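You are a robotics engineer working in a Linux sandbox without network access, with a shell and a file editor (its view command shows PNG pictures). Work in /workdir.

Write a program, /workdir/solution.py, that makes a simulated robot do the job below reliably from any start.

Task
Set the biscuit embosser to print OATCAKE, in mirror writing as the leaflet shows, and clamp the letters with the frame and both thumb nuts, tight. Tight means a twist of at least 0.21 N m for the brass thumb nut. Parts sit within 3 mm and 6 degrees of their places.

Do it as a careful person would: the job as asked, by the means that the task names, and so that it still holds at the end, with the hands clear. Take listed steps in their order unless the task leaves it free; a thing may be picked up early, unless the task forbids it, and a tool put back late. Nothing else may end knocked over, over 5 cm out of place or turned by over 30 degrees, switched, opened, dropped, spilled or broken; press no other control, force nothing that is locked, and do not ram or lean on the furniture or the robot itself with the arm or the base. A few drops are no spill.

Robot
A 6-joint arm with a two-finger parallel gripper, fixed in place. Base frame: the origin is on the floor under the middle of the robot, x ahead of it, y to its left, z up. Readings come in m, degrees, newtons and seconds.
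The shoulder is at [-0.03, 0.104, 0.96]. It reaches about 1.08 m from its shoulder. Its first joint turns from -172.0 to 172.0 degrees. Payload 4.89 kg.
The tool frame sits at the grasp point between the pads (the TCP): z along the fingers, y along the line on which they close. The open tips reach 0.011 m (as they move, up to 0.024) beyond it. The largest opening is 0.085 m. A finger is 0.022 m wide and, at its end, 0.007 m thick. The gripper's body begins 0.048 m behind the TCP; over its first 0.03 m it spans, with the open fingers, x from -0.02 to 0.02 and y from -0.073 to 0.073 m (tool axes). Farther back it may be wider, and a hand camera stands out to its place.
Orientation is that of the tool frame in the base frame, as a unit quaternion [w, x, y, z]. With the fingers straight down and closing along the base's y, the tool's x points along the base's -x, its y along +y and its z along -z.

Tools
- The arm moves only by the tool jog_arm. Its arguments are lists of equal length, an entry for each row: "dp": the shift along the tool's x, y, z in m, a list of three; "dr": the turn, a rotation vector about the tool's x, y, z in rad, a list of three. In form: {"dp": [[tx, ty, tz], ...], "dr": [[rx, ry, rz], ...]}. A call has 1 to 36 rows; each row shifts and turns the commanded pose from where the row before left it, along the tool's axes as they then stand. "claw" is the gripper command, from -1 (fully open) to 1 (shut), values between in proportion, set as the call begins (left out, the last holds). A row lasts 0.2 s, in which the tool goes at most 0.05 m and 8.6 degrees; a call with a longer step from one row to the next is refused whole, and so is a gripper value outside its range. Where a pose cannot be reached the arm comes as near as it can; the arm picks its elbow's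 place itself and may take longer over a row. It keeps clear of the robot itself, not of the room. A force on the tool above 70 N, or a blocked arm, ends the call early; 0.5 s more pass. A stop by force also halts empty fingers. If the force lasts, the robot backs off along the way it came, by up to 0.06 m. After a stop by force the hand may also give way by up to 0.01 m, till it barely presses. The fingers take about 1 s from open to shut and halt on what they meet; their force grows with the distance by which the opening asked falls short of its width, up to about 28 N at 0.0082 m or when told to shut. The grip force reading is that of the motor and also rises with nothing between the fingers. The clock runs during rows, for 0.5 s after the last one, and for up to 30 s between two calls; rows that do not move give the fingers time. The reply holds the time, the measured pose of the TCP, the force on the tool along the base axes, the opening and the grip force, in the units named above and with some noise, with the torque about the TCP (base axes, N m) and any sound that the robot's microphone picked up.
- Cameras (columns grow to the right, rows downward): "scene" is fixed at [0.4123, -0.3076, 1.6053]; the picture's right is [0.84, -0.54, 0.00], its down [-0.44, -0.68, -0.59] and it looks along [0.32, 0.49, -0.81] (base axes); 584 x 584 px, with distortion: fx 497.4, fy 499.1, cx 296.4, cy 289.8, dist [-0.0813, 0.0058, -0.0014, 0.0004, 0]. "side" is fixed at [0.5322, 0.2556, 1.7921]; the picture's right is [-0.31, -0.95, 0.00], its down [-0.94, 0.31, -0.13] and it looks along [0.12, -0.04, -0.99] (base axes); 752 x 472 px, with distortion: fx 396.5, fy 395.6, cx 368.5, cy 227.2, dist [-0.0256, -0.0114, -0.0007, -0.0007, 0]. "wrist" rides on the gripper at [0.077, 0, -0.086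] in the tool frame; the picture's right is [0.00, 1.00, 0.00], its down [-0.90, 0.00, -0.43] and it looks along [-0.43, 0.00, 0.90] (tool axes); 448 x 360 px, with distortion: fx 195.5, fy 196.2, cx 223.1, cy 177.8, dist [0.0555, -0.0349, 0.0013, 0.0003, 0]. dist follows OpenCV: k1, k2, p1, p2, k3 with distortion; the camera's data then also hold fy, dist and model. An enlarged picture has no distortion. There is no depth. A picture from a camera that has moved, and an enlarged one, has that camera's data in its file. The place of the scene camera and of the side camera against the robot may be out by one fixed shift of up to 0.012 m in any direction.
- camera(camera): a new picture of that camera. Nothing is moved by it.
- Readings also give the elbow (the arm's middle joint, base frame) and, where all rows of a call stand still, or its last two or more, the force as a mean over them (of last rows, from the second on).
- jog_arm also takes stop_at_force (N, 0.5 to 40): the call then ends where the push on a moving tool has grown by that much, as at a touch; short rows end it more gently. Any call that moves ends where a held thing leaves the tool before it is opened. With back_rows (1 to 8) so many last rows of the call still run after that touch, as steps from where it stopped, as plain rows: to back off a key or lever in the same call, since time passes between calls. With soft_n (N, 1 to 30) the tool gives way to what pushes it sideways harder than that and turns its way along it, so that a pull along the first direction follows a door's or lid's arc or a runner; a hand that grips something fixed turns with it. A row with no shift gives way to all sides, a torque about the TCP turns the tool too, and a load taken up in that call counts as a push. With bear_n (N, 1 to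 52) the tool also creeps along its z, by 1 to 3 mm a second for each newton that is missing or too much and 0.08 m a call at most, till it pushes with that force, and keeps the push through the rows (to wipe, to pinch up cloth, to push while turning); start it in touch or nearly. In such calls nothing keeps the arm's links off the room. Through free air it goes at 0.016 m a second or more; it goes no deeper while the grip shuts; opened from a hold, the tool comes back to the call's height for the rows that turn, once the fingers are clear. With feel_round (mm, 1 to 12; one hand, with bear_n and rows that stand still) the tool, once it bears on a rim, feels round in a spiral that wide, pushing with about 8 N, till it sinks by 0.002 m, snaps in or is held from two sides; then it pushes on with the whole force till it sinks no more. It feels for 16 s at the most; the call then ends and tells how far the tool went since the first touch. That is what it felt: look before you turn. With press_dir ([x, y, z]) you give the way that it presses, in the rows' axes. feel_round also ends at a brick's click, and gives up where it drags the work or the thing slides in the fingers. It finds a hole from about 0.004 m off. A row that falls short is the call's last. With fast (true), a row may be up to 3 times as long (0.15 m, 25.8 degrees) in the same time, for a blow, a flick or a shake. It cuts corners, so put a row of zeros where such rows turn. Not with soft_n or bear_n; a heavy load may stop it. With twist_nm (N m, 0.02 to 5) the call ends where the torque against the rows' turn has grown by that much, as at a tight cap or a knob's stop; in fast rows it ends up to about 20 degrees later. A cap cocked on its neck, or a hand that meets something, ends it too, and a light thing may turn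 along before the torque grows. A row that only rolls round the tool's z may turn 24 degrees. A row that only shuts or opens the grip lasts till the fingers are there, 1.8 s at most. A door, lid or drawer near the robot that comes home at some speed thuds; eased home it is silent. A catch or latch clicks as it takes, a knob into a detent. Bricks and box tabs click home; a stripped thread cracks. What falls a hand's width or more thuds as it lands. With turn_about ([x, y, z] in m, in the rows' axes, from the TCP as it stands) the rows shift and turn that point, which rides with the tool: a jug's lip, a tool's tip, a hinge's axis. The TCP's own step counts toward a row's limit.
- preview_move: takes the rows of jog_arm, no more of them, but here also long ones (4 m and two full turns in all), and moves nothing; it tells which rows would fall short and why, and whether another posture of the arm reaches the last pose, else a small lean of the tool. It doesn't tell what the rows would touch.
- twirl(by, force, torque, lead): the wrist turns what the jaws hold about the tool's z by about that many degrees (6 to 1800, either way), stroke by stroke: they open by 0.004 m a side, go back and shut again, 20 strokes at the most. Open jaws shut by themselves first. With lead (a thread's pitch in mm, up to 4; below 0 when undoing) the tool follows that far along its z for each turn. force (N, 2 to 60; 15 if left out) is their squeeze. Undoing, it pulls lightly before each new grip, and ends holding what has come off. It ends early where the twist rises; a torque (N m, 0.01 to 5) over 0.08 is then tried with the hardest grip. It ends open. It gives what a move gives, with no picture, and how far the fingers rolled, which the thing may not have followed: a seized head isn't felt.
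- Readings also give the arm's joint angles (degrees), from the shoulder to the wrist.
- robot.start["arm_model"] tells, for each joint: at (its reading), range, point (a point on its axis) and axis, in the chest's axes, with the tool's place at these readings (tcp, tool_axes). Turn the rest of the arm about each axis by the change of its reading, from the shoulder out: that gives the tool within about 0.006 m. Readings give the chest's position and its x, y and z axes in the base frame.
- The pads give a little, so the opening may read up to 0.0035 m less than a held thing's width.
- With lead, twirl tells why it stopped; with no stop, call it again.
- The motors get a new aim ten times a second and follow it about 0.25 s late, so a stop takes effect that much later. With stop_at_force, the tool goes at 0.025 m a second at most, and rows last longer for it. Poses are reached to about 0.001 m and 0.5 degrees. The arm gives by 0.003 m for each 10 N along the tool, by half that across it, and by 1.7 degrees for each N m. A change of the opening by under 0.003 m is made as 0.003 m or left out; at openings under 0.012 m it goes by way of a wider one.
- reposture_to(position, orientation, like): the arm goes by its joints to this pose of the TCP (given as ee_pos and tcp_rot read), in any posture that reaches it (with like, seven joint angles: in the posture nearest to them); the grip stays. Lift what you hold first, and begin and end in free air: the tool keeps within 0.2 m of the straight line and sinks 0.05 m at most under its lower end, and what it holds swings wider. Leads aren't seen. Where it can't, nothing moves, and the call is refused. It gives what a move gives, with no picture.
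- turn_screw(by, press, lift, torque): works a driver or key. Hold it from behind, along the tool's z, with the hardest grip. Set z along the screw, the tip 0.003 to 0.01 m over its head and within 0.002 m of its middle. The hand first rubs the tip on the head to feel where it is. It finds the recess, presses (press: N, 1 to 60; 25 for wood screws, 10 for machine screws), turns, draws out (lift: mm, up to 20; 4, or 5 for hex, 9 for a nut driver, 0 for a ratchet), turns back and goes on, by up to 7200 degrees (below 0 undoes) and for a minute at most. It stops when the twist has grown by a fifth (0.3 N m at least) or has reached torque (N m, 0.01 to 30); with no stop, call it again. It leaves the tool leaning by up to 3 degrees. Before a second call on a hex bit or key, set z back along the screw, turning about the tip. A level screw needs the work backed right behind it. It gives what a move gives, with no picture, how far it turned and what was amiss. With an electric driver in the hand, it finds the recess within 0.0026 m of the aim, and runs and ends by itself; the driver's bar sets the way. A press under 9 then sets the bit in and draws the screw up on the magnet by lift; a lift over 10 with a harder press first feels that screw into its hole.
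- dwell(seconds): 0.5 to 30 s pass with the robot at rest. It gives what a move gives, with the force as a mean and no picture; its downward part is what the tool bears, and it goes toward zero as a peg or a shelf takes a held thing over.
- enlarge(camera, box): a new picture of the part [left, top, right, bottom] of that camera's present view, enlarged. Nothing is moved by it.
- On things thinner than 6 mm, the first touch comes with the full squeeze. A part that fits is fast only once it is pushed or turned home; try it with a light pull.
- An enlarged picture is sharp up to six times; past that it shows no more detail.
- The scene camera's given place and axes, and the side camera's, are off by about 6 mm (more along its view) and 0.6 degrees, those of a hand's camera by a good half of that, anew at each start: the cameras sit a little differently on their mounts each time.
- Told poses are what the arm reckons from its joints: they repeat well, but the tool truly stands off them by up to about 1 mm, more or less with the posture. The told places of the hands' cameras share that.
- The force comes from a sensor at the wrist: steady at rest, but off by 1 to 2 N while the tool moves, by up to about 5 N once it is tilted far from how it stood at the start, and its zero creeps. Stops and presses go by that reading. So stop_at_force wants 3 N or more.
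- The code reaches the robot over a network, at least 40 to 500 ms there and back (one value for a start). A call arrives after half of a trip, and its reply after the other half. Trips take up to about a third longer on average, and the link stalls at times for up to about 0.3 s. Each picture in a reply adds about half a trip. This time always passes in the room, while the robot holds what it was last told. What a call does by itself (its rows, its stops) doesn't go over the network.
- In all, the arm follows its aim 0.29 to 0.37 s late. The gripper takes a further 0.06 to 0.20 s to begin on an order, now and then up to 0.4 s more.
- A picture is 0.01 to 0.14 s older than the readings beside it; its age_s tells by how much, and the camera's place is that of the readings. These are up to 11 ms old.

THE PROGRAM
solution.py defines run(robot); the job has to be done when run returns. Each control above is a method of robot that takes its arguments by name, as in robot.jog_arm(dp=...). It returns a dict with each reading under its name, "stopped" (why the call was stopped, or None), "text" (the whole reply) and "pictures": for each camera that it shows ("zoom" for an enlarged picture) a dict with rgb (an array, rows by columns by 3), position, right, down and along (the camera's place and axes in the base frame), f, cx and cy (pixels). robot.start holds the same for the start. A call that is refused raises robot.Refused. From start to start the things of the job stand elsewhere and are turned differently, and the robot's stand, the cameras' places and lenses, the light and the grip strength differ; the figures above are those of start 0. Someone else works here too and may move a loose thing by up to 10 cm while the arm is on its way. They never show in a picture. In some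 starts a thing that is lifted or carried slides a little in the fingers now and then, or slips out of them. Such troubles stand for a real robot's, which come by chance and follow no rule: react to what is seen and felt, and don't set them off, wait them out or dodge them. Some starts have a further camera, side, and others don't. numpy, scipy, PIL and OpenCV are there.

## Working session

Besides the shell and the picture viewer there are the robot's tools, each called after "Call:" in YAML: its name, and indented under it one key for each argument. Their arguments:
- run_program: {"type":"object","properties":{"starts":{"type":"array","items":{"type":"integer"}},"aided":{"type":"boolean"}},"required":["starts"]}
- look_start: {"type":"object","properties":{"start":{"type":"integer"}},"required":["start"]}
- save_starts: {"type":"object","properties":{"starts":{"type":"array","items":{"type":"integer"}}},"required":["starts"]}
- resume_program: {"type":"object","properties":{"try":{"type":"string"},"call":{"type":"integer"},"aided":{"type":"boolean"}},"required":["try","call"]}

Start 0 reads:
t: 0.0
ee_pos: [0.3152, 0.3973, 1.0865]
tcp_rot: [0.0, 0.0, 1.0, 0.0]
wrist_force: [0.0, 0.0, 0.0]
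ft_torque: [0.0, 0.0, 0.0]
gripper_width: 0.0852
gripper_force: 0.1
joint angles: [40.8, -4.7, 0.0, 102.8, 98.1, 90.0, 40.8]
elbow: [0.0291, -0.0179, 1.384]
chest position: [0.0002, -0.0001, 0.9602]
chest axes: [[1.0, -0.0002, 0.0], [0.0002, 1.0, 0.0], [0.0, 0.0, 1.0]]
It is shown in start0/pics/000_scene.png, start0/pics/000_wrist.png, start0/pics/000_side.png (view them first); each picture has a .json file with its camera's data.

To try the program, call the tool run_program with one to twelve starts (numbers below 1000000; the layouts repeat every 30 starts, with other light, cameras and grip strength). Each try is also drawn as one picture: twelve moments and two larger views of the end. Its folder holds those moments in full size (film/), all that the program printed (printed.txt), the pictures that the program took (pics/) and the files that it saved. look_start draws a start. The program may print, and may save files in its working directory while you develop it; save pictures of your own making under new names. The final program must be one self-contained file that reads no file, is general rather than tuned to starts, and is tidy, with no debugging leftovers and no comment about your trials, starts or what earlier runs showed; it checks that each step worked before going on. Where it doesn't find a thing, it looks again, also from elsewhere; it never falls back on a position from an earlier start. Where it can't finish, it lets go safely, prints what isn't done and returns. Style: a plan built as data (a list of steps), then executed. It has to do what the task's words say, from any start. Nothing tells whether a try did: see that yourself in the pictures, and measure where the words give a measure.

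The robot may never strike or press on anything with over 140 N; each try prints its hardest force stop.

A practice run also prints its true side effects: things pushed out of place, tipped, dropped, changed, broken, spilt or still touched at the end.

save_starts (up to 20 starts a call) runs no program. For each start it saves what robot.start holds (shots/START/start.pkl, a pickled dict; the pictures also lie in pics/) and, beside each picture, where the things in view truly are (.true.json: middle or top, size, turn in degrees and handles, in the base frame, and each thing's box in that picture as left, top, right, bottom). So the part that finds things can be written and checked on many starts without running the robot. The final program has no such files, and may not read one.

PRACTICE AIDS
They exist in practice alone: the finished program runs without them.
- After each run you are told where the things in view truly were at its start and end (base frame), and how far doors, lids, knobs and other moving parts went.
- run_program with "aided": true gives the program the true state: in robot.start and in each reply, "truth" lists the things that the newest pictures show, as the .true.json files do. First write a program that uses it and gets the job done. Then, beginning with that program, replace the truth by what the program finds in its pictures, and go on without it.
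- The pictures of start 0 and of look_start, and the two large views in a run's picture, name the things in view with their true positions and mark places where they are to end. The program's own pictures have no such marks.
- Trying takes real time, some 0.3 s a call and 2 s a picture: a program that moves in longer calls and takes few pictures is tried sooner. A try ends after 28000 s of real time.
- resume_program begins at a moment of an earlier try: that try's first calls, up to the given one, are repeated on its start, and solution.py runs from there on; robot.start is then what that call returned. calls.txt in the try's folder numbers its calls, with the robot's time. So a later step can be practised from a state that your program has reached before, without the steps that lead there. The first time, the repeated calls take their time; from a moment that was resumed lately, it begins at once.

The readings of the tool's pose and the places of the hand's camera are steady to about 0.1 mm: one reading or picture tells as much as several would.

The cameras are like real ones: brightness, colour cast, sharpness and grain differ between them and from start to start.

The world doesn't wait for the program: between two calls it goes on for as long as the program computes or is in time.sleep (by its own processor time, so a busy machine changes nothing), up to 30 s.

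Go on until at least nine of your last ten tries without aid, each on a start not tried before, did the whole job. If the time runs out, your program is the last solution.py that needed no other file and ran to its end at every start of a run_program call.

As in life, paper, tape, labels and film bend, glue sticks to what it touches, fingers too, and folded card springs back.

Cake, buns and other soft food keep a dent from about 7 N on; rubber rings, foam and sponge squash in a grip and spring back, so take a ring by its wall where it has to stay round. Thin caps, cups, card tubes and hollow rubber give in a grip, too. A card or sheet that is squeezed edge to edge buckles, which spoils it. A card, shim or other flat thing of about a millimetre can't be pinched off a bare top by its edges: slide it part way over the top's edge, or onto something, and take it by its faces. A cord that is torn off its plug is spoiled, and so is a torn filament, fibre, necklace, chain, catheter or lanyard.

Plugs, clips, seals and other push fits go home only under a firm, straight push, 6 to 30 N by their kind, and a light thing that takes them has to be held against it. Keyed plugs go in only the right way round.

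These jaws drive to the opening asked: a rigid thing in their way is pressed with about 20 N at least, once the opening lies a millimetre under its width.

```bash
cd /workdir && ls -laR . | head -50 && cat start0/pics/*.json
```

```text
.:
total 16
drwxr-xr-x  4 agent agent 4096 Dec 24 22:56 .
drwxr-xr-x 22 root  root  4096 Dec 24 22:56 ..
drwxr-xr-x  2 agent agent 4096 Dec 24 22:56 pics
drwxr-xr-x  3 agent agent 4096 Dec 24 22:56 start0

./pics:
total 8
drwxr-xr-x 2 agent agent 4096 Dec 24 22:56 .
drwxr-xr-x 4 agent agent 4096 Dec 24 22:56 ..

./start0:
total 12
drwxr-xr-x 3 agent agent 4096 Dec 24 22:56 .
drwxr-xr-x 4 agent agent 4096 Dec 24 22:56 ..
drwxr-xr-x 2 agent agent 4096 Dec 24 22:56 pics

./start0/pics:
total 1100
drwxr-xr-x 2 agent agent   4096 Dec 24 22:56 .
drwxr-xr-x 3 agent agent   4096 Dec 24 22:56 ..
-rw-r--r-- 1 agent agent    278 Jan  1  1970 000_scene.json
-rw-r--r-- 1 agent agent 468513 Jan  1  1970 000_scene.png
-rw-r--r-- 1 agent agent    278 Jan  1  1970 000_side.json
-rw-r--r-- 1 agent agent 443817 Jan  1  1970 000_side.png
-rw-r--r-- 1 agent agent    273 Jan  1  1970 000_wrist.json
-rw-r--r-- 1 agent agent 186102 Jan  1  1970 000_wrist.png
{"position": [0.4123, -0.3076, 1.6053], "right": [0.8395, -0.5433, 0.0], "down": [-0.4404, -0.6805, -0.5857], "along": [0.3182, 0.4917, -0.8106], "f": 497.4, "cx": 296.4, "cy": 289.8, "fy": 499.1, "dist": [-0.0813, 0.0058, -0.0014, 0.0004, 0], "model": "radial", "age_s": 0.112}{"position": [0.5322, 0.2556, 1.7921], "right": [-0.31, -0.9507, 0.0], "down": [-0.9426, 0.3074, -0.1306], "along": [0.1242, -0.0405, -0.9914], "f": 396.5, "cx": 368.5, "cy": 227.2, "fy": 395.6, "dist": [-0.0256, -0.0114, -0.0007, -0.0007, 0], "model": "radial", "age_s": 0.102}{"position": [0.2382, 0.3967, 1.172], "right": [0.0002, 1.0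, -0.0015], "down": [0.9024, 0.0005, 0.4309], "along": [0.4309, -0.0015, -0.9024], "f": 195.5, "cx": 223.1, "cy": 177.8, "fy": 196.2, "dist": [0.0555, -0.0349, 0.0013, 0.0003, 0], "model": "radial", "age_s": 0.048}
```

View /workdir/start0/pics/000_scene.png

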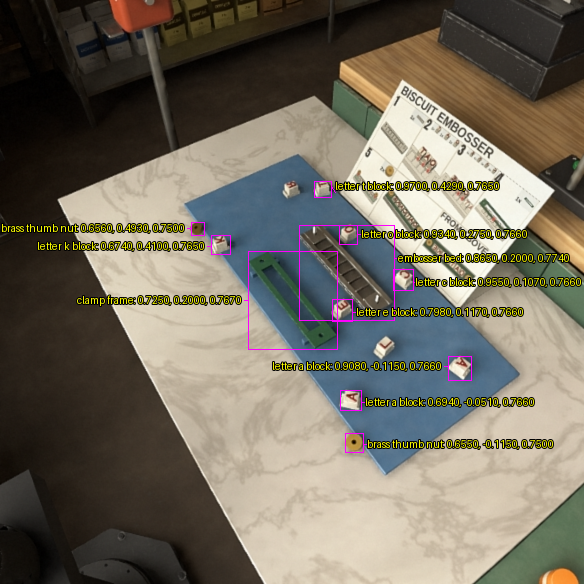

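View /workdir/start0/pics/000_wrist.png

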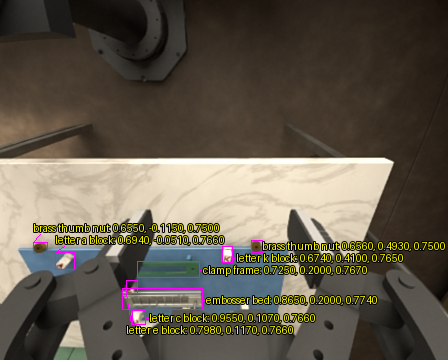

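View /workdir/start0/pics/000_side.png

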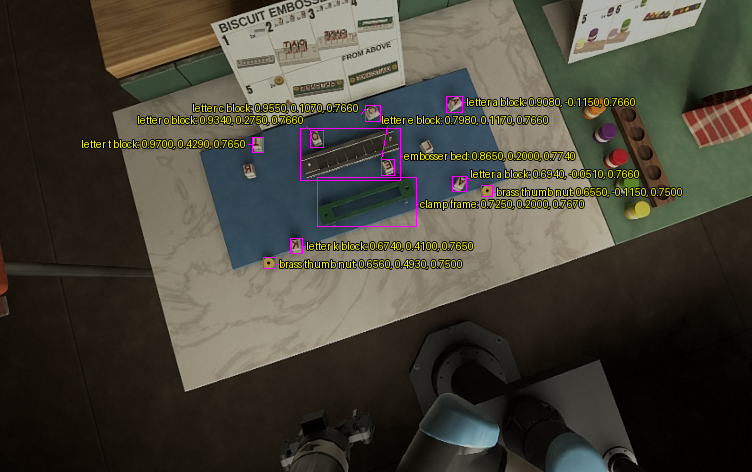

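Call:
save_starts:
  starts: [0,1,2,3,4,5,6,7,8,9,10,11,12,13,14,15,16,17,18,19]

```text
shots/0: start.pkl, pics/000_scene.true.json, pics/000_wrist.true.json, pics/000_side.true.json
shots/1: start.pkl, pics/000_scene.true.json, pics/000_wrist.true.json, pics/000_side.true.json
shots/2: start.pkl, pics/000_scene.true.json, pics/000_wrist.true.json, pics/000_side.true.json
shots/3: start.pkl, pics/000_scene.true.json, pics/000_wrist.true.json, pics/000_side.true.json
shots/4: start.pkl, pics/000_scene.true.json, pics/000_wrist.true.json, pics/000_side.true.json
shots/5: start.pkl, pics/000_scene.true.json, pics/000_wrist.true.json, pics/000_side.true.json
shots/6: start.pkl, pics/000_scene.true.json, pics/000_wrist.true.json, pics/000_side.true.json
shots/7: start.pkl, pics/000_scene.true.json, pics/000_wrist.true.json, pics/000_side.true.json
shots/8: start.pkl, pics/000_scene.true.json, pics/000_wrist.true.json, pics/000_side.true.json
shots/9: start.pkl, pics/000_scene.true.json, pics/000_wrist.true.json, pics/000_side.true.json
shots/10: start.pkl, pics/000_scene.true.json, pics/000_wrist.true.json, pics/000_side.true.json
shots/11: start.pkl, pics/000_scene.true.json, pics/000_wrist.true.json, pics/000_side.true.json
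shots/12: start.pkl, pics/000_scene.true.json, pics/000_wrist.true.json, pics/000_side.true.json
shots/13: start.pkl, pics/000_scene.true.json, pics/000_wrist.true.json, pics/000_side.true.json
shots/14: start.pkl, pics/000_scene.true.json, pics/000_wrist.true.json, pics/000_side.true.json
shots/15: start.pkl, pics/000_scene.true.json, pics/000_wrist.true.json, pics/000_side.true.json
shots/16: start.pkl, pics/000_scene.true.json, pics/000_wrist.true.json, pics/000_side.true.json
shots/17: start.pkl, pics/000_scene.true.json, pics/000_wrist.true.json, pics/000_side.true.json
shots/18: start.pkl, pics/000_scene.true.json, pics/000_wrist.true.json, pics/000_side.true.json
shots/19: start.pkl, pics/000_scene.true.json, pics/000_wrist.true.json, pics/000_side.true.json
```

```bash
cd /workdir && nproc && free -g && python3 -c "import sys, numpy, scipy, cv2, PIL; print(sys.version, numpy.__version__, scipy.__version__, cv2.__version__, PIL.__version__)"; pip list 2>/dev/null | head -50; fc-list | head
```

```text
2
               total        used        free      shared  buff/cache   available
Mem:               3           0           3           0           0           3
Swap:              0           0           0
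3.13.15 (main, Aug  5 2026, 12:25:43) [GCC 15.3.0] 2.3.5 1.16.1 4.12.0 12.3.0bash: fc-list: command not found
```

```bash
cd /workdir && ls shots/0 shots/0/pics && cat shots/0/pics/000_scene.true.json && python3 -c "
import pickle
s=pickle.load(open('shots/0/start.pkl','rb'))
for k,v in s.items():
    if k=='pictures':
        for c,p in v.items(): print(c,{a:(b if a!='rgb' else b.shape) for a,b in p.items()})
    else: print(k,repr(v))
"
```

```text
shots/0:
pics
start.pkl

shots/0/pics:
000_scene.json
000_scene.png
000_scene.true.json
000_side.json
000_side.png
000_side.true.json
000_wrist.json
000_wrist.png
000_wrist.true.json
{"time_s": 0.0, "things": [{"name": "embosser bed", "centre": [0.865, 0.2, 0.774], "size": [0.26, 0.06, 0.048], "yaw": -90.0, "tilt": 0, "foot_top_z": [0.75, 0.798], "box": [299, 225, 394, 320]}, {"name": "letter o block", "centre": [0.934, 0.275, 0.766], "size": [0.022, 0.036, 0.031], "yaw": -87.0, "tilt": 0, "foot_top_z": [0.75, 0.781], "box": [339, 225, 357, 244]}, {"name": "letter a block", "centre": [0.908, -0.115, 0.766], "size": [0.022, 0.036, 0.031], "yaw": -168.0, "tilt": 0, "foot_top_z": [0.75, 0.781], "box": [448, 356, 471, 380]}, {"name": "letter t block", "centre": [0.97, 0.429, 0.765], "size": [0.022, 0.036, 0.031], "yaw": 74.0, "tilt": 0, "foot_top_z": [0.75, 0.781], "box": [314, 181, 331, 197]}, {"name": "letter c block", "centre": [0.955, 0.107, 0.766], "size": [0.022, 0.036, 0.031], "yaw": 10.0, "tilt": 0, "foot_top_z": [0.75, 0.781], "box": [393, 269, 413, 290]}, {"name": "letter a block", "centre": [0.694, -0.051, 0.766], "size": [0.022, 0.036, 0.031], "yaw": 43.0, "tilt": 0, "foot_top_z": [0.75, 0.781], "box": [340, 390, 361, 410]}, {"name": "letter k block", "centre": [0.674, 0.41, 0.765], "size": [0.022, 0.036, 0.031], "yaw":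 -98.0, "tilt": 0, "foot_top_z": [0.75, 0.781], "box": [211, 235, 230, 254]}, {"name": "letter e block", "centre": [0.798, 0.117, 0.766], "size": [0.022, 0.036, 0.031], "yaw": -86.0, "tilt": 0, "foot_top_z": [0.75, 0.781], "box": [332, 299, 352, 321]}, {"name": "clamp frame", "centre": [0.725, 0.2, 0.767], "size": [0.256, 0.052, 0.006], "yaw": -90.0, "tilt": 0, "foot_top_z": [0.764, 0.77], "box": [248, 251, 337, 349]}, {"name": "brass thumb nut", "centre": [0.656, 0.493, 0.75], "size": [0.03, 0.03, 0.016], "yaw": 156.0, "tilt": 19, "foot_top_z": [0.736, 0.764], "box": [191, 222, 204, 235]}, {"name": "brass thumb nut", "centre": [0.655, -0.115, 0.75], "size": [0.03, 0.03, 0.016], "yaw": 18.0, "tilt": 18, "foot_top_z": [0.736, 0.763], "box": [345, 433, 363, 452]}]}stopped None
text 't: 0.0\nee_pos: [0.3152, 0.3973, 1.0865]\ntcp_rot: [0.0, 0.0, 1.0, 0.0]\nwrist_force: [0.0, 0.0, 0.0]\nft_torque: [0.0, 0.0, 0.0]\ngripper_width: 0.0852\ngripper_force: 0.1\njoint angles: [40.8, -4.7, 0.0, 102.8, 98.1, 90.0, 40.8]\nelbow: [0.0291, -0.0179, 1.384]\nchest position: [0.0002, -0.0001, 0.9602]\nchest axes: [[1.0, -0.0002, 0.0], [0.0002, 1.0, 0.0], [0.0, 0.0, 1.0]]'
t 0.0
ee_pos [0.3152, 0.3973, 1.0865]
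tcp_rot [0.0, 0.0, 1.0, 0.0]
wrist_force [0.0, 0.0, 0.0]
ft_torque [0.0, 0.0, 0.0]
gripper_width 0.0852
gripper_force 0.1
joint angles [40.8, -4.7, 0.0, 102.8, 98.1, 90.0, 40.8]
elbow [0.0291, -0.0179, 1.384]
chest position [0.0002, -0.0001, 0.9602]
chest axes [[1.0, -0.0002, 0.0], [0.0002, 1.0, 0.0], [0.0, 0.0, 1.0]]
scene {'position': array([ 0.4123, -0.3076,  1.6053]), 'right': array([ 0.8395, -0.5433,  0.    ]), 'down': array([-0.4404, -0.6805, -0.5857]), 'along': array([ 0.3182,  0.4917, -0.8106]), 'f': 497.4, 'cx': 296.4, 'cy': 289.8, 'fy': 499.1, 'dist': array([-0.0813,  0.0058, -0.0014,  0.0004,  0.    ]), 'model': 'radial', 'age_s': 0.112, 'rgb': (584, 584, 3)}
wrist {'position': array([0.2382, 0.3967, 1.172 ]), 'right': array([ 2.0e-04,  1.0e+00, -1.5e-03]), 'down': array([9.024e-01, 5.000e-04, 4.309e-01]), 'along': array([ 0.4309, -0.0015, -0.9024]), 'f': 195.5, 'cx': 223.1, 'cy': 177.8, 'fy': 196.2, 'dist': array([ 0.0555, -0.0349,  0.0013,  0.0003,  0.    ]), 'model': 'radial', 'age_s': 0.048, 'rgb': (360, 448, 3)}
side {'position': array([0.5322, 0.2556, 1.7921]), 'right': array([-0.31  , -0.9507,  0.    ]), 'down': array([-0.9426,  0.3074, -0.1306]), 'along': array([ 0.1242, -0.0405, -0.9914]), 'f': 396.5, 'cx': 368.5, 'cy': 227.2, 'fy': 395.6, 'dist': array([-0.0256, -0.0114, -0.0007, -0.0007,  0.    ]), 'model': 'radial', 'age_s': 0.102, 'rgb': (472, 752, 3)}
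arm_model {'at': [40.83, -4.73, 0.0, 102.81, 98.06, 90.02, 40.84], 'range': [[-170.0, 170.0], [-95.0, 112.0], [0.0, 0.0], [2.0, 164.0], [-66.0, 273.0], [-170.0, 170.0], [-175.0, 175.0]], 'point': [[0.06, 0.0, 0.0], [-0.0302, 0.1044, 0.0], [-0.0302, 0.1044, 0.0], [0.0289, -0.0176, 0.4236], [0.3226, 0.2361, 0.3685], [0.2395, 0.3322, 0.3685], [0.3152, 0.3976, 0.2684]], 'axis': [[0.0, 0.0, 1.0], [-0.6538, 0.7567, 0.0], [0.0, 0.0, 0.0], [-0.6538, 0.7567, 0.0], [0.6538, -0.7567, 0.0], [-0.7567, -0.6538, 0.0003], [0.0, -0.0005, -1.0]], 'slides': [False, False, False, False, False, False, False], 'tcp': [0.3152, 0.3975, 0.1264], 'tool_axes': [[-1.0, 0.0002, 0.0], [0.0002, 1.0, -0.0005], [0.0, -0.0005, -1.0]]}
```

Call:
save_starts:
  starts: [20,21,22,23,24,25,26,27,28,29]

```text
shots/20: start.pkl, pics/000_scene.true.json, pics/000_wrist.true.json, pics/000_side.true.json
shots/21: start.pkl, pics/000_scene.true.json, pics/000_wrist.true.json, pics/000_side.true.json
shots/22: start.pkl, pics/000_scene.true.json, pics/000_wrist.true.json, pics/000_side.true.json
shots/23: start.pkl, pics/000_scene.true.json, pics/000_wrist.true.json, pics/000_side.true.json
shots/24: start.pkl, pics/000_scene.true.json, pics/000_wrist.true.json, pics/000_side.true.json
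shots/25: start.pkl, pics/000_scene.true.json, pics/000_wrist.true.json, pics/000_side.true.json
shots/26: start.pkl, pics/000_scene.true.json, pics/000_wrist.true.json, pics/000_side.true.json
shots/27: start.pkl, pics/000_scene.true.json, pics/000_wrist.true.json, pics/000_side.true.json
shots/28: start.pkl, pics/000_scene.true.json, pics/000_wrist.true.json, pics/000_side.true.json
shots/29: start.pkl, pics/000_scene.true.json, pics/000_wrist.true.json, pics/000_side.true.json
```

```bash
cd /workdir && mkdir -p dev && python3 -c "
import pickle, json, numpy as np, cv2
ims=[]
for i in range(30):
    s=pickle.load(open(f'shots/{i}/start.pkl','rb'))
    print('==',i,s['ee_pos'],s['tcp_rot'],s['joint angles'],s['chest position'],list(s['pictures']),[p['rgb'].shape for p in s['pictures'].values()], [p['f'] for p in s['pictures'].values()], s['pictures']['scene']['position'])
    t=json.load(open(f'shots/{i}/pics/000_scene.true.json'))
    print('   '+'; '.join(f\"{x['name'].replace('letter ','').replace(' block','').replace('brass thumb ','')} {x['centre']} {x['yaw']:.0f}/{x['tilt']}\" for x in t['things']))
    im=s['pictures']['scene']['rgb']
    ims.append(cv2.resize(im,(400,400),interpolation=cv2.INTER_AREA))
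for k in range(2):
    g=np.vstack([np.hstack(ims[k*15+r*5:k*15+r*5+5]) for r in range(3)])
    cv2.imwrite(f'dev/grid{k}.png',g[:,:,::-1])
"
```

```text
== 0 [0.3152, 0.3973, 1.0865] [0.0, 0.0, 1.0, 0.0] [40.8, -4.7, 0.0, 102.8, 98.1, 90.0, 40.8] [0.0002, -0.0001, 0.9602] ['scene', 'wrist', 'side'] [(584, 584, 3), (360, 448, 3), (472, 752, 3)] [497.4, 195.5, 396.5] [ 0.4123 -0.3076  1.6053]
   embosser bed [0.865, 0.2, 0.774] -90/0; o [0.934, 0.275, 0.766] -87/0; a [0.908, -0.115, 0.766] -168/0; t [0.97, 0.429, 0.765] 74/0; c [0.955, 0.107, 0.766] 10/0; a [0.694, -0.051, 0.766] 43/0; k [0.674, 0.41, 0.765] -98/0; e [0.798, 0.117, 0.766] -86/0; clamp frame [0.725, 0.2, 0.767] -90/0; nut [0.656, 0.493, 0.75] 156/19; nut [0.655, -0.115, 0.75] 18/18
== 1 [0.5168, -0.2312, 1.0871] [0.0, 0.0, 1.0, -0.001] [-42.0, 0.8, 0.0, 97.4, 98.3, 90.0, -42.0] [0.0001, 0.0001, 0.96] ['scene', 'wrist', 'side'] [(584, 584, 3), (360, 448, 3), (472, 752, 3)] [491.6, 195.5, 503.8] [0.5238 0.743  1.4804]
   embosser bed [0.784, 0.178, 0.774] 104/0; o [0.886, 0.407, 0.766] 151/0; a [0.912, -0.075, 0.766] -88/0; t [0.792, 0.429, 0.765] -17/0; c [0.892, 0.107, 0.766] 5/0; a [0.639, -0.085, 0.766] 3/0; k [0.594, 0.295, 0.755] -133/0; e [0.774, -0.16, 0.766] -56/0; clamp frame [0.675, 0.2, 0.767] -90/0; nut [0.723, 0.427, 0.758] 10/0; nut [0.605, 0.212, 0.75] 78/19; gooseberry pot [0.5, -0.477, 0.763] -90/0; raspberry pot [0.575, -0.477, 0.763] -90/0; lemon curd pot [0.425, -0.477, 0.763] -90/0; plum pot [0.65, -0.477, 0.763] -90/0
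== 2 [0.6215, 0.0251, 1.0196] [0.0, 0.0, 1.0, 0.0] [-11.2, 9.7, 0.0, 97.7, 107.4, 90.0, -11.2] [-0.0002, -0.0001, 0.9599] ['scene', 'wrist', 'side'] [(584, 584, 3), (360, 448, 3), (472, 752, 3)] [587.9, 195.5, 540.9] [0.4056 0.717  1.4779]
   embosser bed [0.816, 0.116, 0.774] -105/0; o [0.76, 0.341, 0.766] 11/0; a [0.792, -0.153, 0.766] 32/0; t [0.929, 0.412, 0.765] -87/0; c [0.931, 0.236, 0.766] 162/0; a [0.603, 0.092, 0.756] 0/0; k [0.635, 0.41, 0.765] -18/0; e [0.899, -0.078, 0.766] -11/0; clamp frame [0.675, 0.15, 0.767] -90/0; nut [0.585, 0.154, 0.748] 130/0; nut [0.605, -0.161, 0.75] 26/18; l [0.765, -0.05, 0.766] -81/0; blue prep board [0.785, 0.15, 0.752] -90/0
== 3 [0.4613, -0.3812, 1.0531] [0.001, 0.0, 1.0, 0.001] [-57.6, 7.4, 0.0, 95.3, 102.7, 89.8, -57.6] [0.0, -0.0001, 0.96] ['scene', 'wrist', 'side'] [(584, 584, 3), (360, 448, 3), (472, 752, 3)] [650.1, 195.5, 589.9] [0.3993 0.7594 1.4145]
   embosser bed [0.915, 0.1, 0.774] -90/0; o [0.998, 0.196, 0.766] 52/0; a [0.844, -0.221, 0.766] 64/0; t [0.879, 0.417, 0.765] -81/0; c [0.989, 0.005, 0.766] 4/0; a [0.689, -0.197, 0.756] -88/0; k [0.783, 0.372, 0.765] -62/0; e [0.951, -0.123, 0.766] -129/0; clamp frame [0.775, 0.1, 0.767] -90/0; nut [0.692, 0.317, 0.748] -78/0; nut [0.676, -0.081, 0.748] -165/0; lemon curd pot [0.525, -0.577, 0.763] -90/0; gooseberry pot [0.6, -0.577, 0.763] -90/0; raspberry pot [0.675, -0.577, 0.763] -90/0
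== 4 [0.5535, -0.3305, 1.0917] [0.0, 0.0, 1.0, 0.001] [-46.9, 12.1, 0.0, 84.0, 96.1, 89.9, -46.9] [0.0001, -0.0002, 0.9599] ['scene', 'wrist', 'side'] [(584, 584, 3), (360, 448, 3), (472, 752, 3)] [663.1, 195.5, 566.5] [ 0.597  -0.5233  1.6182]
   embosser bed [0.93, 0.111, 0.774] 102/0; o [0.961, 0.297, 0.766] -158/0; a [0.9, -0.21, 0.766] 98/0; t [0.856, 0.396, 0.765] 153/0; c [0.955, -0.05, 0.766] -86/0; a [0.842, 0.169, 0.766] -157/0; k [0.81, 0.389, 0.765] -169/0; e [1.037, -0.103, 0.766] -37/0; clamp frame [0.775, 0.15, 0.767] -90/0; nut [0.717, 0.469, 0.758] -77/0; nut [0.788, -0.193, 0.758] 28/0; lemon curd pot [0.525, -0.527, 0.763] -90/0; gooseberry pot [0.6, -0.527, 0.763] -90/0; raspberry pot [0.675, -0.527, 0.763] -90/0; plum pot [0.75, -0.527, 0.763] -90/0
== 5 [0.5708, -0.0696, 1.0795] [0.001, 0.0, 1.0, 0.0] [-22.8, 1.4, 0.0, 97.9, 99.4, 90.0, -22.8] [-0.0001, 0.0, 0.9602] ['scene', 'wrist', 'side'] [(584, 584, 3), (360, 448, 3), (472, 752, 3)] [573.8, 195.5, 536.2] [0.431  0.6431 1.6327]
   embosser bed [0.865, 0.15, 0.774] -90/0; o [0.925, 0.268, 0.766] 3/0; a [0.848, -0.176, 0.766] -59/0; t [0.807, 0.319, 0.765] -58/0; c [0.95, 0.063, 0.766] -147/0; a [0.784, -0.165, 0.766] -122/0; k [0.64, 0.259, 0.755] 1/0; e [0.911, -0.209, 0.766] 131/0; clamp frame [0.725, 0.15, 0.767] -90/0; nut [0.722, 0.501, 0.758] -61/0; nut [0.696, -0.093, 0.758] -114/0; l [0.815, -0.05, 0.766] -81/0
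== 6 [0.5484, -0.1662, 1.0401] [0.0, -0.001, 1.0, 0.0] [-33.8, 2.7, 0.0, 102.5, 105.2, 90.0, -33.9] [-0.0001, 0.0, 0.96] ['scene', 'wrist', 'side'] [(584, 584, 3), (360, 448, 3), (472, 752, 3)] [721.8, 195.5, 543.9] [0.0824 0.9832 2.2288]
   embosser bed [0.801, 0.175, 0.774] -89/0; o [0.874, 0.294, 0.766] -57/0; a [0.774, -0.166, 0.766] 112/0; t [0.88, 0.46, 0.765] 111/0; c [0.871, 0.12, 0.766] -3/0; a [0.655, -0.029, 0.766] 23/0; k [0.543, 0.216, 0.755] 100/0; e [0.693, -0.161, 0.766] -65/0; clamp frame [0.625, 0.2, 0.767] -90/0; nut [0.53, 0.311, 0.748] -19/0; nut [0.57, -0.073, 0.758] -147/0; l [0.715, 0.0, 0.766] -81/0; raspberry pot [0.525, -0.477, 0.763] -90/0; plum pot [0.6, -0.477, 0.763] -90/0; gooseberry pot [0.45, -0.477, 0.763] -90/0; apricot pot [0.675, -0.477, 0.763] -90/0
== 7 [0.4716, -0.1741, 0.9953] [0.0, 0.0, 1.0, 0.0] [-40.4, -5.1, 0.0, 116.9, 111.9, 90.0, -40.3] [0.0001, 0.0001, 0.96] ['scene', 'wrist', 'side'] [(584, 584, 3), (360, 448, 3), (472, 752, 3)] [542.3, 195.5, 628.5] [0.5425 0.733  1.6317]
   embosser bed [0.844, 0.179, 0.774] 73/0; o [0.958, 0.172, 0.766] 127/0; a [0.977, -0.084, 0.766] 100/0; t [0.807, 0.408, 0.765] 80/0; c [0.964, -0.019, 0.766] 119/0; a [0.63, -0.002, 0.756] 52/0; k [0.634, 0.466, 0.751] -125/90; e [0.956, -0.143, 0.766] 107/0; clamp frame [0.725, 0.2, 0.767] -90/0; nut [0.695, 0.535, 0.758] -147/0; nut [0.773, -0.09, 0.758] -19/0; lemon curd pot [0.475, -0.477, 0.763] -90/0; gooseberry pot [0.55, -0.477, 0.763] -90/0; raspberry pot [0.625, -0.477, 0.763] -90/0; plum pot [0.7, -0.477, 0.763] -90/0; l [0.815, 0.0, 0.766] -81/0
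== 8 [0.5924, -0.0776, 1.017] [0.0, 0.0, 1.0, 0.0] [-22.7, 6.6, 0.0, 101.7, 108.3, 90.0, -22.7] [0.0002, -0.0, 0.9599] ['scene', 'wrist', 'side'] [(584, 584, 3), (360, 448, 3), (472, 752, 3)] [656.9, 195.5, 611.0] [0.2167 0.6105 1.3773]
   embosser bed [0.865, 0.15, 0.774] -90/0; o [0.939, 0.36, 0.766] 123/0; a [0.989, -0.133, 0.766] 23/0; t [0.797, 0.376, 0.765] 101/0; c [0.952, 0.037, 0.766] -115/0; a [0.639, 0.138, 0.751] -22/90; k [0.67, 0.334, 0.765] -138/0; e [0.858, -0.18, 0.766] -12/0; clamp frame [0.725, 0.15, 0.767] -90/0; nut [0.654, 0.247, 0.75] 96/16; nut [0.685, -0.165, 0.758] -132/0; l [0.815, -0.05, 0.766] -81/0; blue prep board [0.835, 0.15, 0.752] -90/0
== 9 [0.424, 0.4657, 1.0077] [-0.001, 0.001, 1.0, 0.0] [38.9, 14.2, 0.0, 94.0, 108.1, 89.9, 38.9] [-0.0, -0.0001, 0.9601] ['scene', 'wrist', 'side'] [(584, 584, 3), (360, 448, 3), (472, 752, 3)] [530.8, 195.5, 538.5] [0.6155 0.7074 1.6064]
   embosser bed [0.915, 0.15, 0.774] -90/0; o [0.968, 0.318, 0.766] -140/0; a [0.844, -0.181, 0.766] -169/0; t [0.851, 0.496, 0.765] -161/0; c [0.938, -0.048, 0.766] -86/0; a [0.756, -0.17, 0.766] -15/0; k [0.678, 0.184, 0.755] 84/0; e [1.022, -0.082, 0.766] 168/0; clamp frame [0.775, 0.15, 0.767] -90/0; nut [0.785, 0.518, 0.758] -99/0; nut [0.705, -0.117, 0.75] -21/18
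== 10 [0.4176, 0.2245, 1.0216] [0.001, 0.0, 1.0, 0.0] [13.6, -10.1, 0.0, 117.1, 107.1, 90.0, 13.6] [-0.0, 0.0001, 0.96] ['scene', 'wrist', 'side'] [(584, 584, 3), (360, 448, 3), (472, 752, 3)] [641.1, 195.5, 637.7] [0.3511 0.8531 1.4064]
   embosser bed [0.815, 0.15, 0.774] -90/0; o [0.925, 0.231, 0.766] -47/0; a [0.751, 0.009, 0.766] 22/0; t [0.863, 0.469, 0.765] 30/0; c [0.883, 0.169, 0.766] -6/0; a [0.711, -0.123, 0.766] -69/0; k [0.572, 0.463, 0.751] 168/90; e [0.939, -0.147, 0.766] 7/0; clamp frame [0.675, 0.15, 0.767] -90/0; nut [0.599, 0.153, 0.754] 105/90; nut [0.585, 0.006, 0.748] 55/0
== 11 [0.3985, 0.3194, 0.9918] [0.0, 0.0, 1.0, 0.0] [26.6, -2.2, 0.0, 114.8, 112.6, 90.0, 26.6] [-0.0001, -0.0, 0.9601] ['scene', 'wrist', 'side'] [(584, 584, 3), (360, 448, 3), (472, 752, 3)] [581.8, 195.5, 507.5] [ 0.563  -0.4702  1.5692]
   embosser bed [0.912, 0.165, 0.774] -90/0; o [0.972, 0.24, 0.766] -172/0; a [0.845, 0.073, 0.766] 151/0; t [0.846, 0.322, 0.765] -66/0; c [0.981, 0.059, 0.766] -59/0; a [0.727, -0.106, 0.766] -73/0; k [0.789, 0.446, 0.765] -95/0; e [1.035, -0.14, 0.766] 117/0; clamp frame [0.772, 0.165, 0.767] -90/0; nut [0.693, 0.193, 0.748] 161/0; nut [0.812, -0.145, 0.758] -170/0
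== 12 [0.562, -0.3193, 1.0285] [0.0, 0.0, 1.0, -0.001] [-45.5, 13.7, 0.0, 91.4, 105.2, 90.1, -45.5] [-0.0, -0.0, 0.9601] ['scene', 'wrist', 'side'] [(584, 584, 3), (360, 448, 3), (472, 752, 3)] [546.0, 195.5, 542.4] [0.5469 0.8316 1.4572]
   embosser bed [0.865, 0.2, 0.774] -90/0; o [0.981, 0.157, 0.766] -176/0; a [0.798, -0.133, 0.766] -159/0; t [0.822, 0.538, 0.765] -87/0; c [0.954, 0.077, 0.766] 129/0; a [0.74, -0.14, 0.766] 25/0; k [0.673, 0.383, 0.765] -51/0; e [0.903, -0.109, 0.766] 25/0; clamp frame [0.725, 0.2, 0.767] -90/0; nut [0.71, 0.445, 0.758] -179/0; nut [0.668, 0.209, 0.758] -89/0; gooseberry pot [0.55, -0.477, 0.763] -90/0; raspberry pot [0.625, -0.477, 0.763] -90/0; lemon curd pot [0.475, -0.477, 0.763] -90/0; plum pot [0.7, -0.477, 0.763] -90/0; apricot pot [0.775, -0.477, 0.763] -90/0
== 13 [0.3696, 0.2393, 1.0629] [0.001, 0.0, 1.0, 0.001] [17.6, -16.4, 0.0, 115.6, 99.3, 89.9, 17.6] [0.0, 0.0002, 0.9601] ['scene', 'wrist', 'side'] [(584, 584, 3), (360, 448, 3), (472, 752, 3)] [550.4, 195.5, 554.1] [ 0.5304 -0.4725  1.553 ]
   embosser bed [0.893, 0.062, 0.774] -125/0; o [0.833, 0.275, 0.766] -146/0; a [0.794, -0.178, 0.766] 25/0; t [0.831, 0.325, 0.765] -68/0; c [0.905, -0.1, 0.766] -86/0; a [0.637, -0.026, 0.756] 89/0; k [0.653, 0.123, 0.762] -114/23; e [0.872, -0.229, 0.766] 39/0; clamp frame [0.725, 0.1, 0.767] -90/0; nut [0.648, 0.398, 0.748] -58/0; nut [0.735, -0.229, 0.758] 170/0
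== 14 [0.3822, 0.5077, 1.0906] [-0.001, 0.001, 1.0, 0.001] [44.7, 13.1, 0.0, 83.0, 96.1, 89.9, 44.8] [0.0, 0.0, 0.9598] ['scene', 'wrist', 'side'] [(584, 584, 3), (360, 448, 3), (472, 752, 3)] [561.1, 195.5, 540.0] [0.4682 0.6806 1.6547]
   embosser bed [0.947, 0.213, 0.774] -83/0; o [0.91, 0.396, 0.766] 102/0; a [0.898, -0.01, 0.766] 175/0; t [0.85, 0.529, 0.765] 27/0; c [0.854, 0.138, 0.766] -74/0; a [0.679, -0.073, 0.766] -100/0; k [0.652, 0.167, 0.761] -54/21; e [0.858, -0.101, 0.766] 154/0; clamp frame [0.725, 0.25, 0.767] -90/0; nut [0.657, 0.423, 0.753] -105/50; nut [0.657, 0.004, 0.753] -36/53
== 15 [0.4014, 0.2135, 1.0115] [0.0, 0.0, 1.0, 0.0] [12.5, -12.7, 0.0, 120.7, 108.1, 90.0, 12.5] [-0.0, -0.0001, 0.9601] ['scene', 'wrist', 'side'] [(584, 584, 3), (360, 448, 3), (472, 752, 3)] [630.9, 195.5, 561.4] [0.2662 0.6046 1.4825]
   embosser bed [0.839, 0.134, 0.774] 87/0; o [0.758, 0.175, 0.766] -177/0; a [0.82, -0.248, 0.766] -64/0; t [0.787, 0.349, 0.765] 4/0; c [0.763, 0.106, 0.766] 108/0; a [0.603, 0.14, 0.762] -96/28; k [0.592, 0.191, 0.755] 87/0; e [0.893, -0.244, 0.766] 23/0; clamp frame [0.675, 0.1, 0.767] -90/0; nut [0.632, 0.31, 0.758] -165/0; nut [0.642, -0.078, 0.758] -128/0
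== 16 [0.5212, -0.2581, 1.0089] [-0.001, 0.0, 1.0, 0.0] [-43.9, 5.7, 0.0, 104.0, 109.6, 90.0, -43.9] [-0.0001, -0.0001, 0.9601] ['scene', 'wrist', 'side'] [(584, 584, 3), (360, 448, 3), (472, 752, 3)] [534.2, 195.5, 637.7] [0.4015 0.7099 1.557 ]
   embosser bed [0.903, 0.198, 0.774] 96/0; o [0.828, 0.412, 0.766] 58/0; a [0.913, -0.111, 0.766] -80/0; t [0.906, 0.51, 0.765] 79/0; c [0.958, -0.016, 0.766] -133/0; a [0.647, 0.078, 0.756] 176/0; k [0.634, 0.516, 0.751] 148/90; e [0.941, -0.066, 0.766] 96/0; clamp frame [0.725, 0.2, 0.767] -90/0; nut [0.76, 0.531, 0.758] -76/0; nut [0.654, 0.228, 0.75] -90/16; gooseberry pot [0.55, -0.477, 0.763] -90/0; lemon curd pot [0.475, -0.477, 0.763] -90/0; raspberry pot [0.625, -0.477, 0.763] -90/0; plum pot [0.7, -0.477, 0.763] -90/0; jam holder [0.615, -0.567, 0.75] 0/0
== 17 [0.5296, 0.1054, 1.0675] [-0.001, 0.001, 1.0, -0.001] [-3.4, -3.0, 0.0, 104.0, 100.9, 90.1, -3.4] [0.0002, 0.0002, 0.96] ['scene', 'wrist', 'side'] [(584, 584, 3), (360, 448, 3), (472, 752, 3)] [512.4, 195.5, 637.7] [ 0.2949 -0.5313  1.3684]
   embosser bed [0.815, 0.15, 0.774] -90/0; o [0.773, 0.365, 0.766] -37/0; a [0.893, -0.17, 0.766] -102/0; t [0.75, 0.444, 0.765] -132/0; c [0.914, 0.146, 0.766] -74/0; a [0.712, -0.202, 0.766] -83/0; k [0.59, 0.027, 0.755] 127/0; e [0.818, -0.204, 0.766] 122/0; clamp frame [0.675, 0.15, 0.767] -90/0; nut [0.578, 0.342, 0.748] -90/0; nut [0.651, -0.137, 0.758] 156/0; blue prep board [0.785, 0.15, 0.752] -90/0; l [0.765, -0.05, 0.766] -81/0
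== 18 [0.5511, 0.1652, 1.0032] [0.001, 0.001, 1.0, 0.001] [3.6, 4.5, 0.0, 106.2, 110.9, 89.9, 3.7] [0.0, 0.0001, 0.9603] ['scene', 'wrist', 'side'] [(584, 584, 3), (360, 448, 3), (472, 752, 3)] [533.8, 195.5, 637.7] [ 0.478  -0.458   1.5509]
   embosser bed [0.844, 0.07, 0.774] 78/0; o [0.928, 0.028, 0.766] -180/0; a [0.927, -0.182, 0.766] -114/0; t [0.755, 0.106, 0.765] 26/0; c [0.855, -0.1, 0.766] -86/0; a [0.703, -0.16, 0.766] 57/0; k [0.701, 0.463, 0.765] -147/0; e [0.786, -0.15, 0.766] -8/0; clamp frame [0.675, 0.1, 0.767] -90/0; nut [0.722, 0.391, 0.758] -169/0; nut [0.642, -0.163, 0.758] -26/0; blue prep board [0.785, 0.1, 0.752] -90/0; l [0.765, -0.1, 0.766] -81/0; r [0.855, 0.37, 0.766] -94/0
== 19 [0.5478, 0.1105, 1.0049] [0.0, 0.0, 1.0, -0.001] [-2.7, 2.0, 0.0, 108.6, 110.6, 90.1, -2.8] [-0.0, -0.0002, 0.9601] ['scene', 'wrist', 'side'] [(584, 584, 3), (360, 448, 3), (472, 752, 3)] [540.5, 195.5, 637.7] [0.2553 0.6649 1.6421]
   embosser bed [0.765, 0.25, 0.774] -90/0; o [0.855, 0.428, 0.766] 122/0; a [0.841, -0.046, 0.766] 109/0; t [0.738, 0.605, 0.765] 34/0; c [0.83, 0.374, 0.766] 149/0; a [0.613, -0.113, 0.766] -21/0; k [0.532, 0.473, 0.755] 54/0; e [0.829, -0.095, 0.766] 88/0; clamp frame [0.625, 0.25, 0.767] -90/0; nut [0.657, 0.592, 0.758] 96/0; nut [0.679, -0.002, 0.758] 25/0; l [0.715, 0.05, 0.766] -81/0; blue prep board [0.735, 0.25, 0.752] -90/0
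== 20 [0.4395, 0.305, 1.0906] [0.0, 0.0, 1.0, 0.0] [22.8, -2.8, 0.0, 100.4, 97.6, 90.0, 22.8] [-0.0001, 0.0002, 0.9601] ['scene', 'wrist', 'side'] [(584, 584, 3), (360, 448, 3), (472, 752, 3)] [508.4, 195.5, 637.7] [ 0.5389 -0.4043  1.5976]
   embosser bed [0.865, 0.15, 0.774] -90/0; o [0.972, 0.149, 0.766] -53/0; a [0.992, -0.108, 0.766] -39/0; t [0.853, 0.475, 0.765] 8/0; c [0.935, -0.064, 0.766] 15/0; a [0.701, -0.066, 0.766] -98/0; k [0.653, 0.167, 0.762] -107/32; e [0.915, -0.203, 0.766] 92/0; clamp frame [0.725, 0.15, 0.767] -90/0; nut [0.786, 0.278, 0.758] -41/0; nut [0.712, -0.212, 0.758] -49/0
== 21 [0.3637, 0.2412, 1.0804] [0.001, -0.002, 1.0, 0.001] [18.2, -17.2, 0.0, 113.6, 96.5, 90.0, 18.0] [-0.0, -0.0001, 0.96] ['scene', 'wrist', 'side'] [(584, 584, 3), (360, 448, 3), (472, 752, 3)] [721.8, 195.5, 570.1] [ 0.22   -0.7688  1.5405]
   embosser bed [0.874, 0.173, 0.774] 87/0; o [0.915, 0.363, 0.766] -60/0; a [0.911, -0.028, 0.766] 154/0; t [0.925, 0.455, 0.765] -94/0; c [0.783, 0.076, 0.766] 9/0; a [0.653, -0.138, 0.766] 19/0; k [0.588, 0.433, 0.751] -32/90; e [0.847, -0.111, 0.766] 141/0; clamp frame [0.675, 0.2, 0.767] -90/0; nut [0.717, 0.482, 0.758] 85/0; nut [0.588, -0.032, 0.748] -12/0
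== 22 [0.5281, -0.028, 0.9939] [-0.001, 0.0, 1.0, 0.0] [-20.0, -1.7, 0.0, 114.1, 112.3, 90.0, -20.0] [0.0002, -0.0, 0.96] ['scene', 'wrist', 'side'] [(584, 584, 3), (360, 448, 3), (472, 752, 3)] [721.8, 195.5, 427.0] [0.3872 0.757  1.8235]
   embosser bed [0.915, 0.1, 0.774] -90/0; o [1.02, 0.134, 0.766] -2/0; a [0.876, -0.254, 0.766] 84/0; t [1.017, 0.372, 0.765] 167/0; c [0.977, -0.028, 0.766] 147/0; a [0.84, -0.019, 0.766] -112/0; k [0.809, 0.371, 0.765] -160/0; e [0.942, -0.267, 0.766] -108/0; clamp frame [0.775, 0.1, 0.767] -90/0; nut [0.692, 0.273, 0.748] 25/0; nut [0.698, -0.006, 0.748] 103/0; l [0.865, -0.1, 0.766] -81/0
== 23 [0.6027, -0.0243, 1.0069] [0.0, 0.0, 1.0, 0.0] [-16.9, 7.7, 0.0, 102.0, 109.7, 90.0, -16.9] [-0.0001, -0.0001, 0.9602] ['scene', 'wrist', 'side'] [(584, 584, 3), (360, 448, 3), (472, 752, 3)] [508.5, 195.5, 442.9] [0.5309 0.6237 1.621 ]
   embosser bed [0.783, 0.08, 0.774] 97/0; o [0.849, 0.265, 0.766] 84/0; a [0.803, -0.239, 0.766] -137/0; t [0.745, 0.363, 0.765] 82/0; c [0.909, 0.048, 0.766] 126/0; a [0.622, -0.108, 0.766] -34/0; k [0.69, 0.47, 0.765] 112/0; e [0.922, -0.198, 0.766] 9/0; clamp frame [0.675, 0.1, 0.767] -90/0; nut [0.598, 0.277, 0.748] -113/0; nut [0.729, -0.228, 0.758] -78/0; l [0.765, -0.1, 0.766] -81/0; blue prep board [0.785, 0.1, 0.752] -90/0
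== 24 [0.3872, 0.2975, 1.0056] [0.0, 0.0, 1.0, 0.0] [24.6, -6.3, 0.0, 116.4, 110.1, 90.0, 24.6] [0.0001, -0.0001, 0.96] ['scene', 'wrist', 'side'] [(584, 584, 3), (360, 448, 3), (472, 752, 3)] [536.4, 195.5, 634.9] [0.5358 0.7904 1.5957]
   embosser bed [0.852, 0.193, 0.774] -118/0; o [0.796, 0.385, 0.766] -169/0; a [0.872, -0.159, 0.766] -91/0; t [0.77, 0.568, 0.765] -145/0; c [0.825, -0.001, 0.766] -104/0; a [0.581, 0.105, 0.756] 121/0; k [0.718, 0.516, 0.765] 88/0; e [0.875, -0.1, 0.766] 130/0; clamp frame [0.675, 0.2, 0.767] -90/0; nut [0.581, 0.374, 0.748] -165/0; nut [0.705, -0.145, 0.758] 88/0
== 25 [0.5162, -0.1078, 1.0011] [0.0, 0.0, 1.0, 0.0] [-29.9, -2.2, 0.0, 113.4, 111.2, 90.0, -29.9] [0.0001, 0.0001, 0.9599] ['scene', 'wrist', 'side'] [(584, 584, 3), (360, 448, 3), (472, 752, 3)] [595.2, 195.5, 402.2] [0.4631 0.7238 1.4364]
   embosser bed [0.958, 0.139, 0.774] 108/0; o [0.865, 0.215, 0.766] -174/0; a [0.93, -0.239, 0.766] 69/0; t [0.842, 0.13, 0.765] -132/0; c [0.947, -0.053, 0.766] -154/0; a [0.684, -0.179, 0.751] -171/90; k [0.69, 0.38, 0.755] 75/0; e [0.924, -0.138, 0.766] 108/0; clamp frame [0.775, 0.1, 0.767] -90/0; nut [0.761, 0.381, 0.758] 141/0; nut [0.834, -0.251, 0.758] 86/0; l [0.865, -0.1, 0.766] -81/0
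== 26 [0.6013, -0.1735, 1.0735] [0.0, 0.0, 1.0, 0.0] [-31.4, 8.9, 0.0, 90.5, 99.5, 90.0, -31.4] [-0.0, 0.0001, 0.9601] ['scene', 'wrist', 'side'] [(584, 584, 3), (360, 448, 3), (472, 752, 3)] [474.9, 195.5, 545.0] [0.3448 0.4944 1.6441]
   embosser bed [0.739, 0.053, 0.774] -84/0; o [0.816, 0.059, 0.766] -108/0; a [0.886, -0.25, 0.766] -178/0; t [0.73, 0.289, 0.765] 20/0; c [0.865, -0.147, 0.766] -103/0; a [0.599, -0.292, 0.766] -71/0; k [0.567, 0.38, 0.765] -86/0; e [0.719, -0.197, 0.766] -159/0; clamp frame [0.625, 0.05, 0.767] -90/0; nut [0.68, 0.308, 0.758] 147/0; nut [0.532, -0.045, 0.748] 111/0; l [0.715, -0.15, 0.766] -81/0; blue prep board [0.735, 0.05, 0.752] -90/0
== 27 [0.4969, -0.1952, 1.0178] [0.0, 0.0, 1.0, 0.0] [-40.3, -1.7, 0.0, 110.3, 108.7, 90.0, -40.3] [0.0001, 0.0001, 0.9601] ['scene', 'wrist', 'side'] [(584, 584, 3), (360, 448, 3), (472, 752, 3)] [526.0, 195.5, 575.3] [0.4969 0.5998 1.5893]
   embosser bed [0.81, 0.056, 0.774] 90/0; o [0.926, 0.056, 0.766] 49/0; a [0.764, -0.267, 0.766] 11/0; t [0.928, 0.359, 0.765] -72/0; c [0.871, -0.028, 0.766] 88/0; a [0.693, -0.263, 0.766] -105/0; k [0.722, 0.278, 0.765] -75/0; e [0.891, -0.207, 0.766] -53/0; clamp frame [0.675, 0.1, 0.767] -90/0; nut [0.729, 0.451, 0.758] -41/0; nut [0.714, -0.075, 0.758] 169/0; l [0.765, -0.1, 0.766] -81/0
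== 28 [0.4452, 0.4212, 1.0195] [0.0, 0.0, 1.0, 0.0] [34.0, 10.9, 0.0, 96.2, 107.1, 90.0, 34.0] [0.0001, -0.0001, 0.96] ['scene', 'wrist', 'side'] [(584, 584, 3), (360, 448, 3), (472, 752, 3)] [596.4, 195.5, 559.3] [ 0.5795 -0.3138  1.5837]
   embosser bed [0.865, 0.2, 0.774] -90/0; o [0.929, 0.209, 0.766] 72/0; a [0.814, -0.163, 0.766] 86/0; t [0.8, 0.244, 0.765] 167/0; c [0.93, 0.015, 0.766] -158/0; a [0.639, 0.155, 0.751] -28/90; k [0.782, 0.106, 0.765] 31/0; e [0.873, -0.128, 0.766] 78/0; clamp frame [0.725, 0.2, 0.767] -90/0; nut [0.737, 0.518, 0.758] -179/0; nut [0.675, -0.005, 0.758] 149/0
== 29 [0.5611, -0.0637, 1.0434] [0.0, 0.0, 1.0, 0.0] [-22.6, 1.1, 0.0, 103.6, 104.7, 90.0, -22.6] [-0.0001, -0.0002, 0.9602] ['scene', 'wrist', 'side'] [(584, 584, 3), (360, 448, 3), (472, 752, 3)] [721.8, 195.5, 525.6] [0.3267 0.9459 1.7991]
   embosser bed [0.815, 0.15, 0.774] -90/0; o [0.928, 0.147, 0.766] -141/0; a [0.947, -0.146, 0.766] 131/0; t [0.843, 0.482, 0.765] -161/0; c [0.82, -0.039, 0.766] 143/0; a [0.579, -0.087, 0.756] -164/0; k [0.677, 0.401, 0.765] -48/0; e [0.892, -0.167, 0.766] -176/0; clamp frame [0.675, 0.15, 0.767] -90/0; nut [0.606, 0.347, 0.752] 148/46; nut [0.576, 0.004, 0.748] 102/0; l [0.765, -0.05, 0.766] -81/0; blue prep board [0.785, 0.15, 0.752] -90/0
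```

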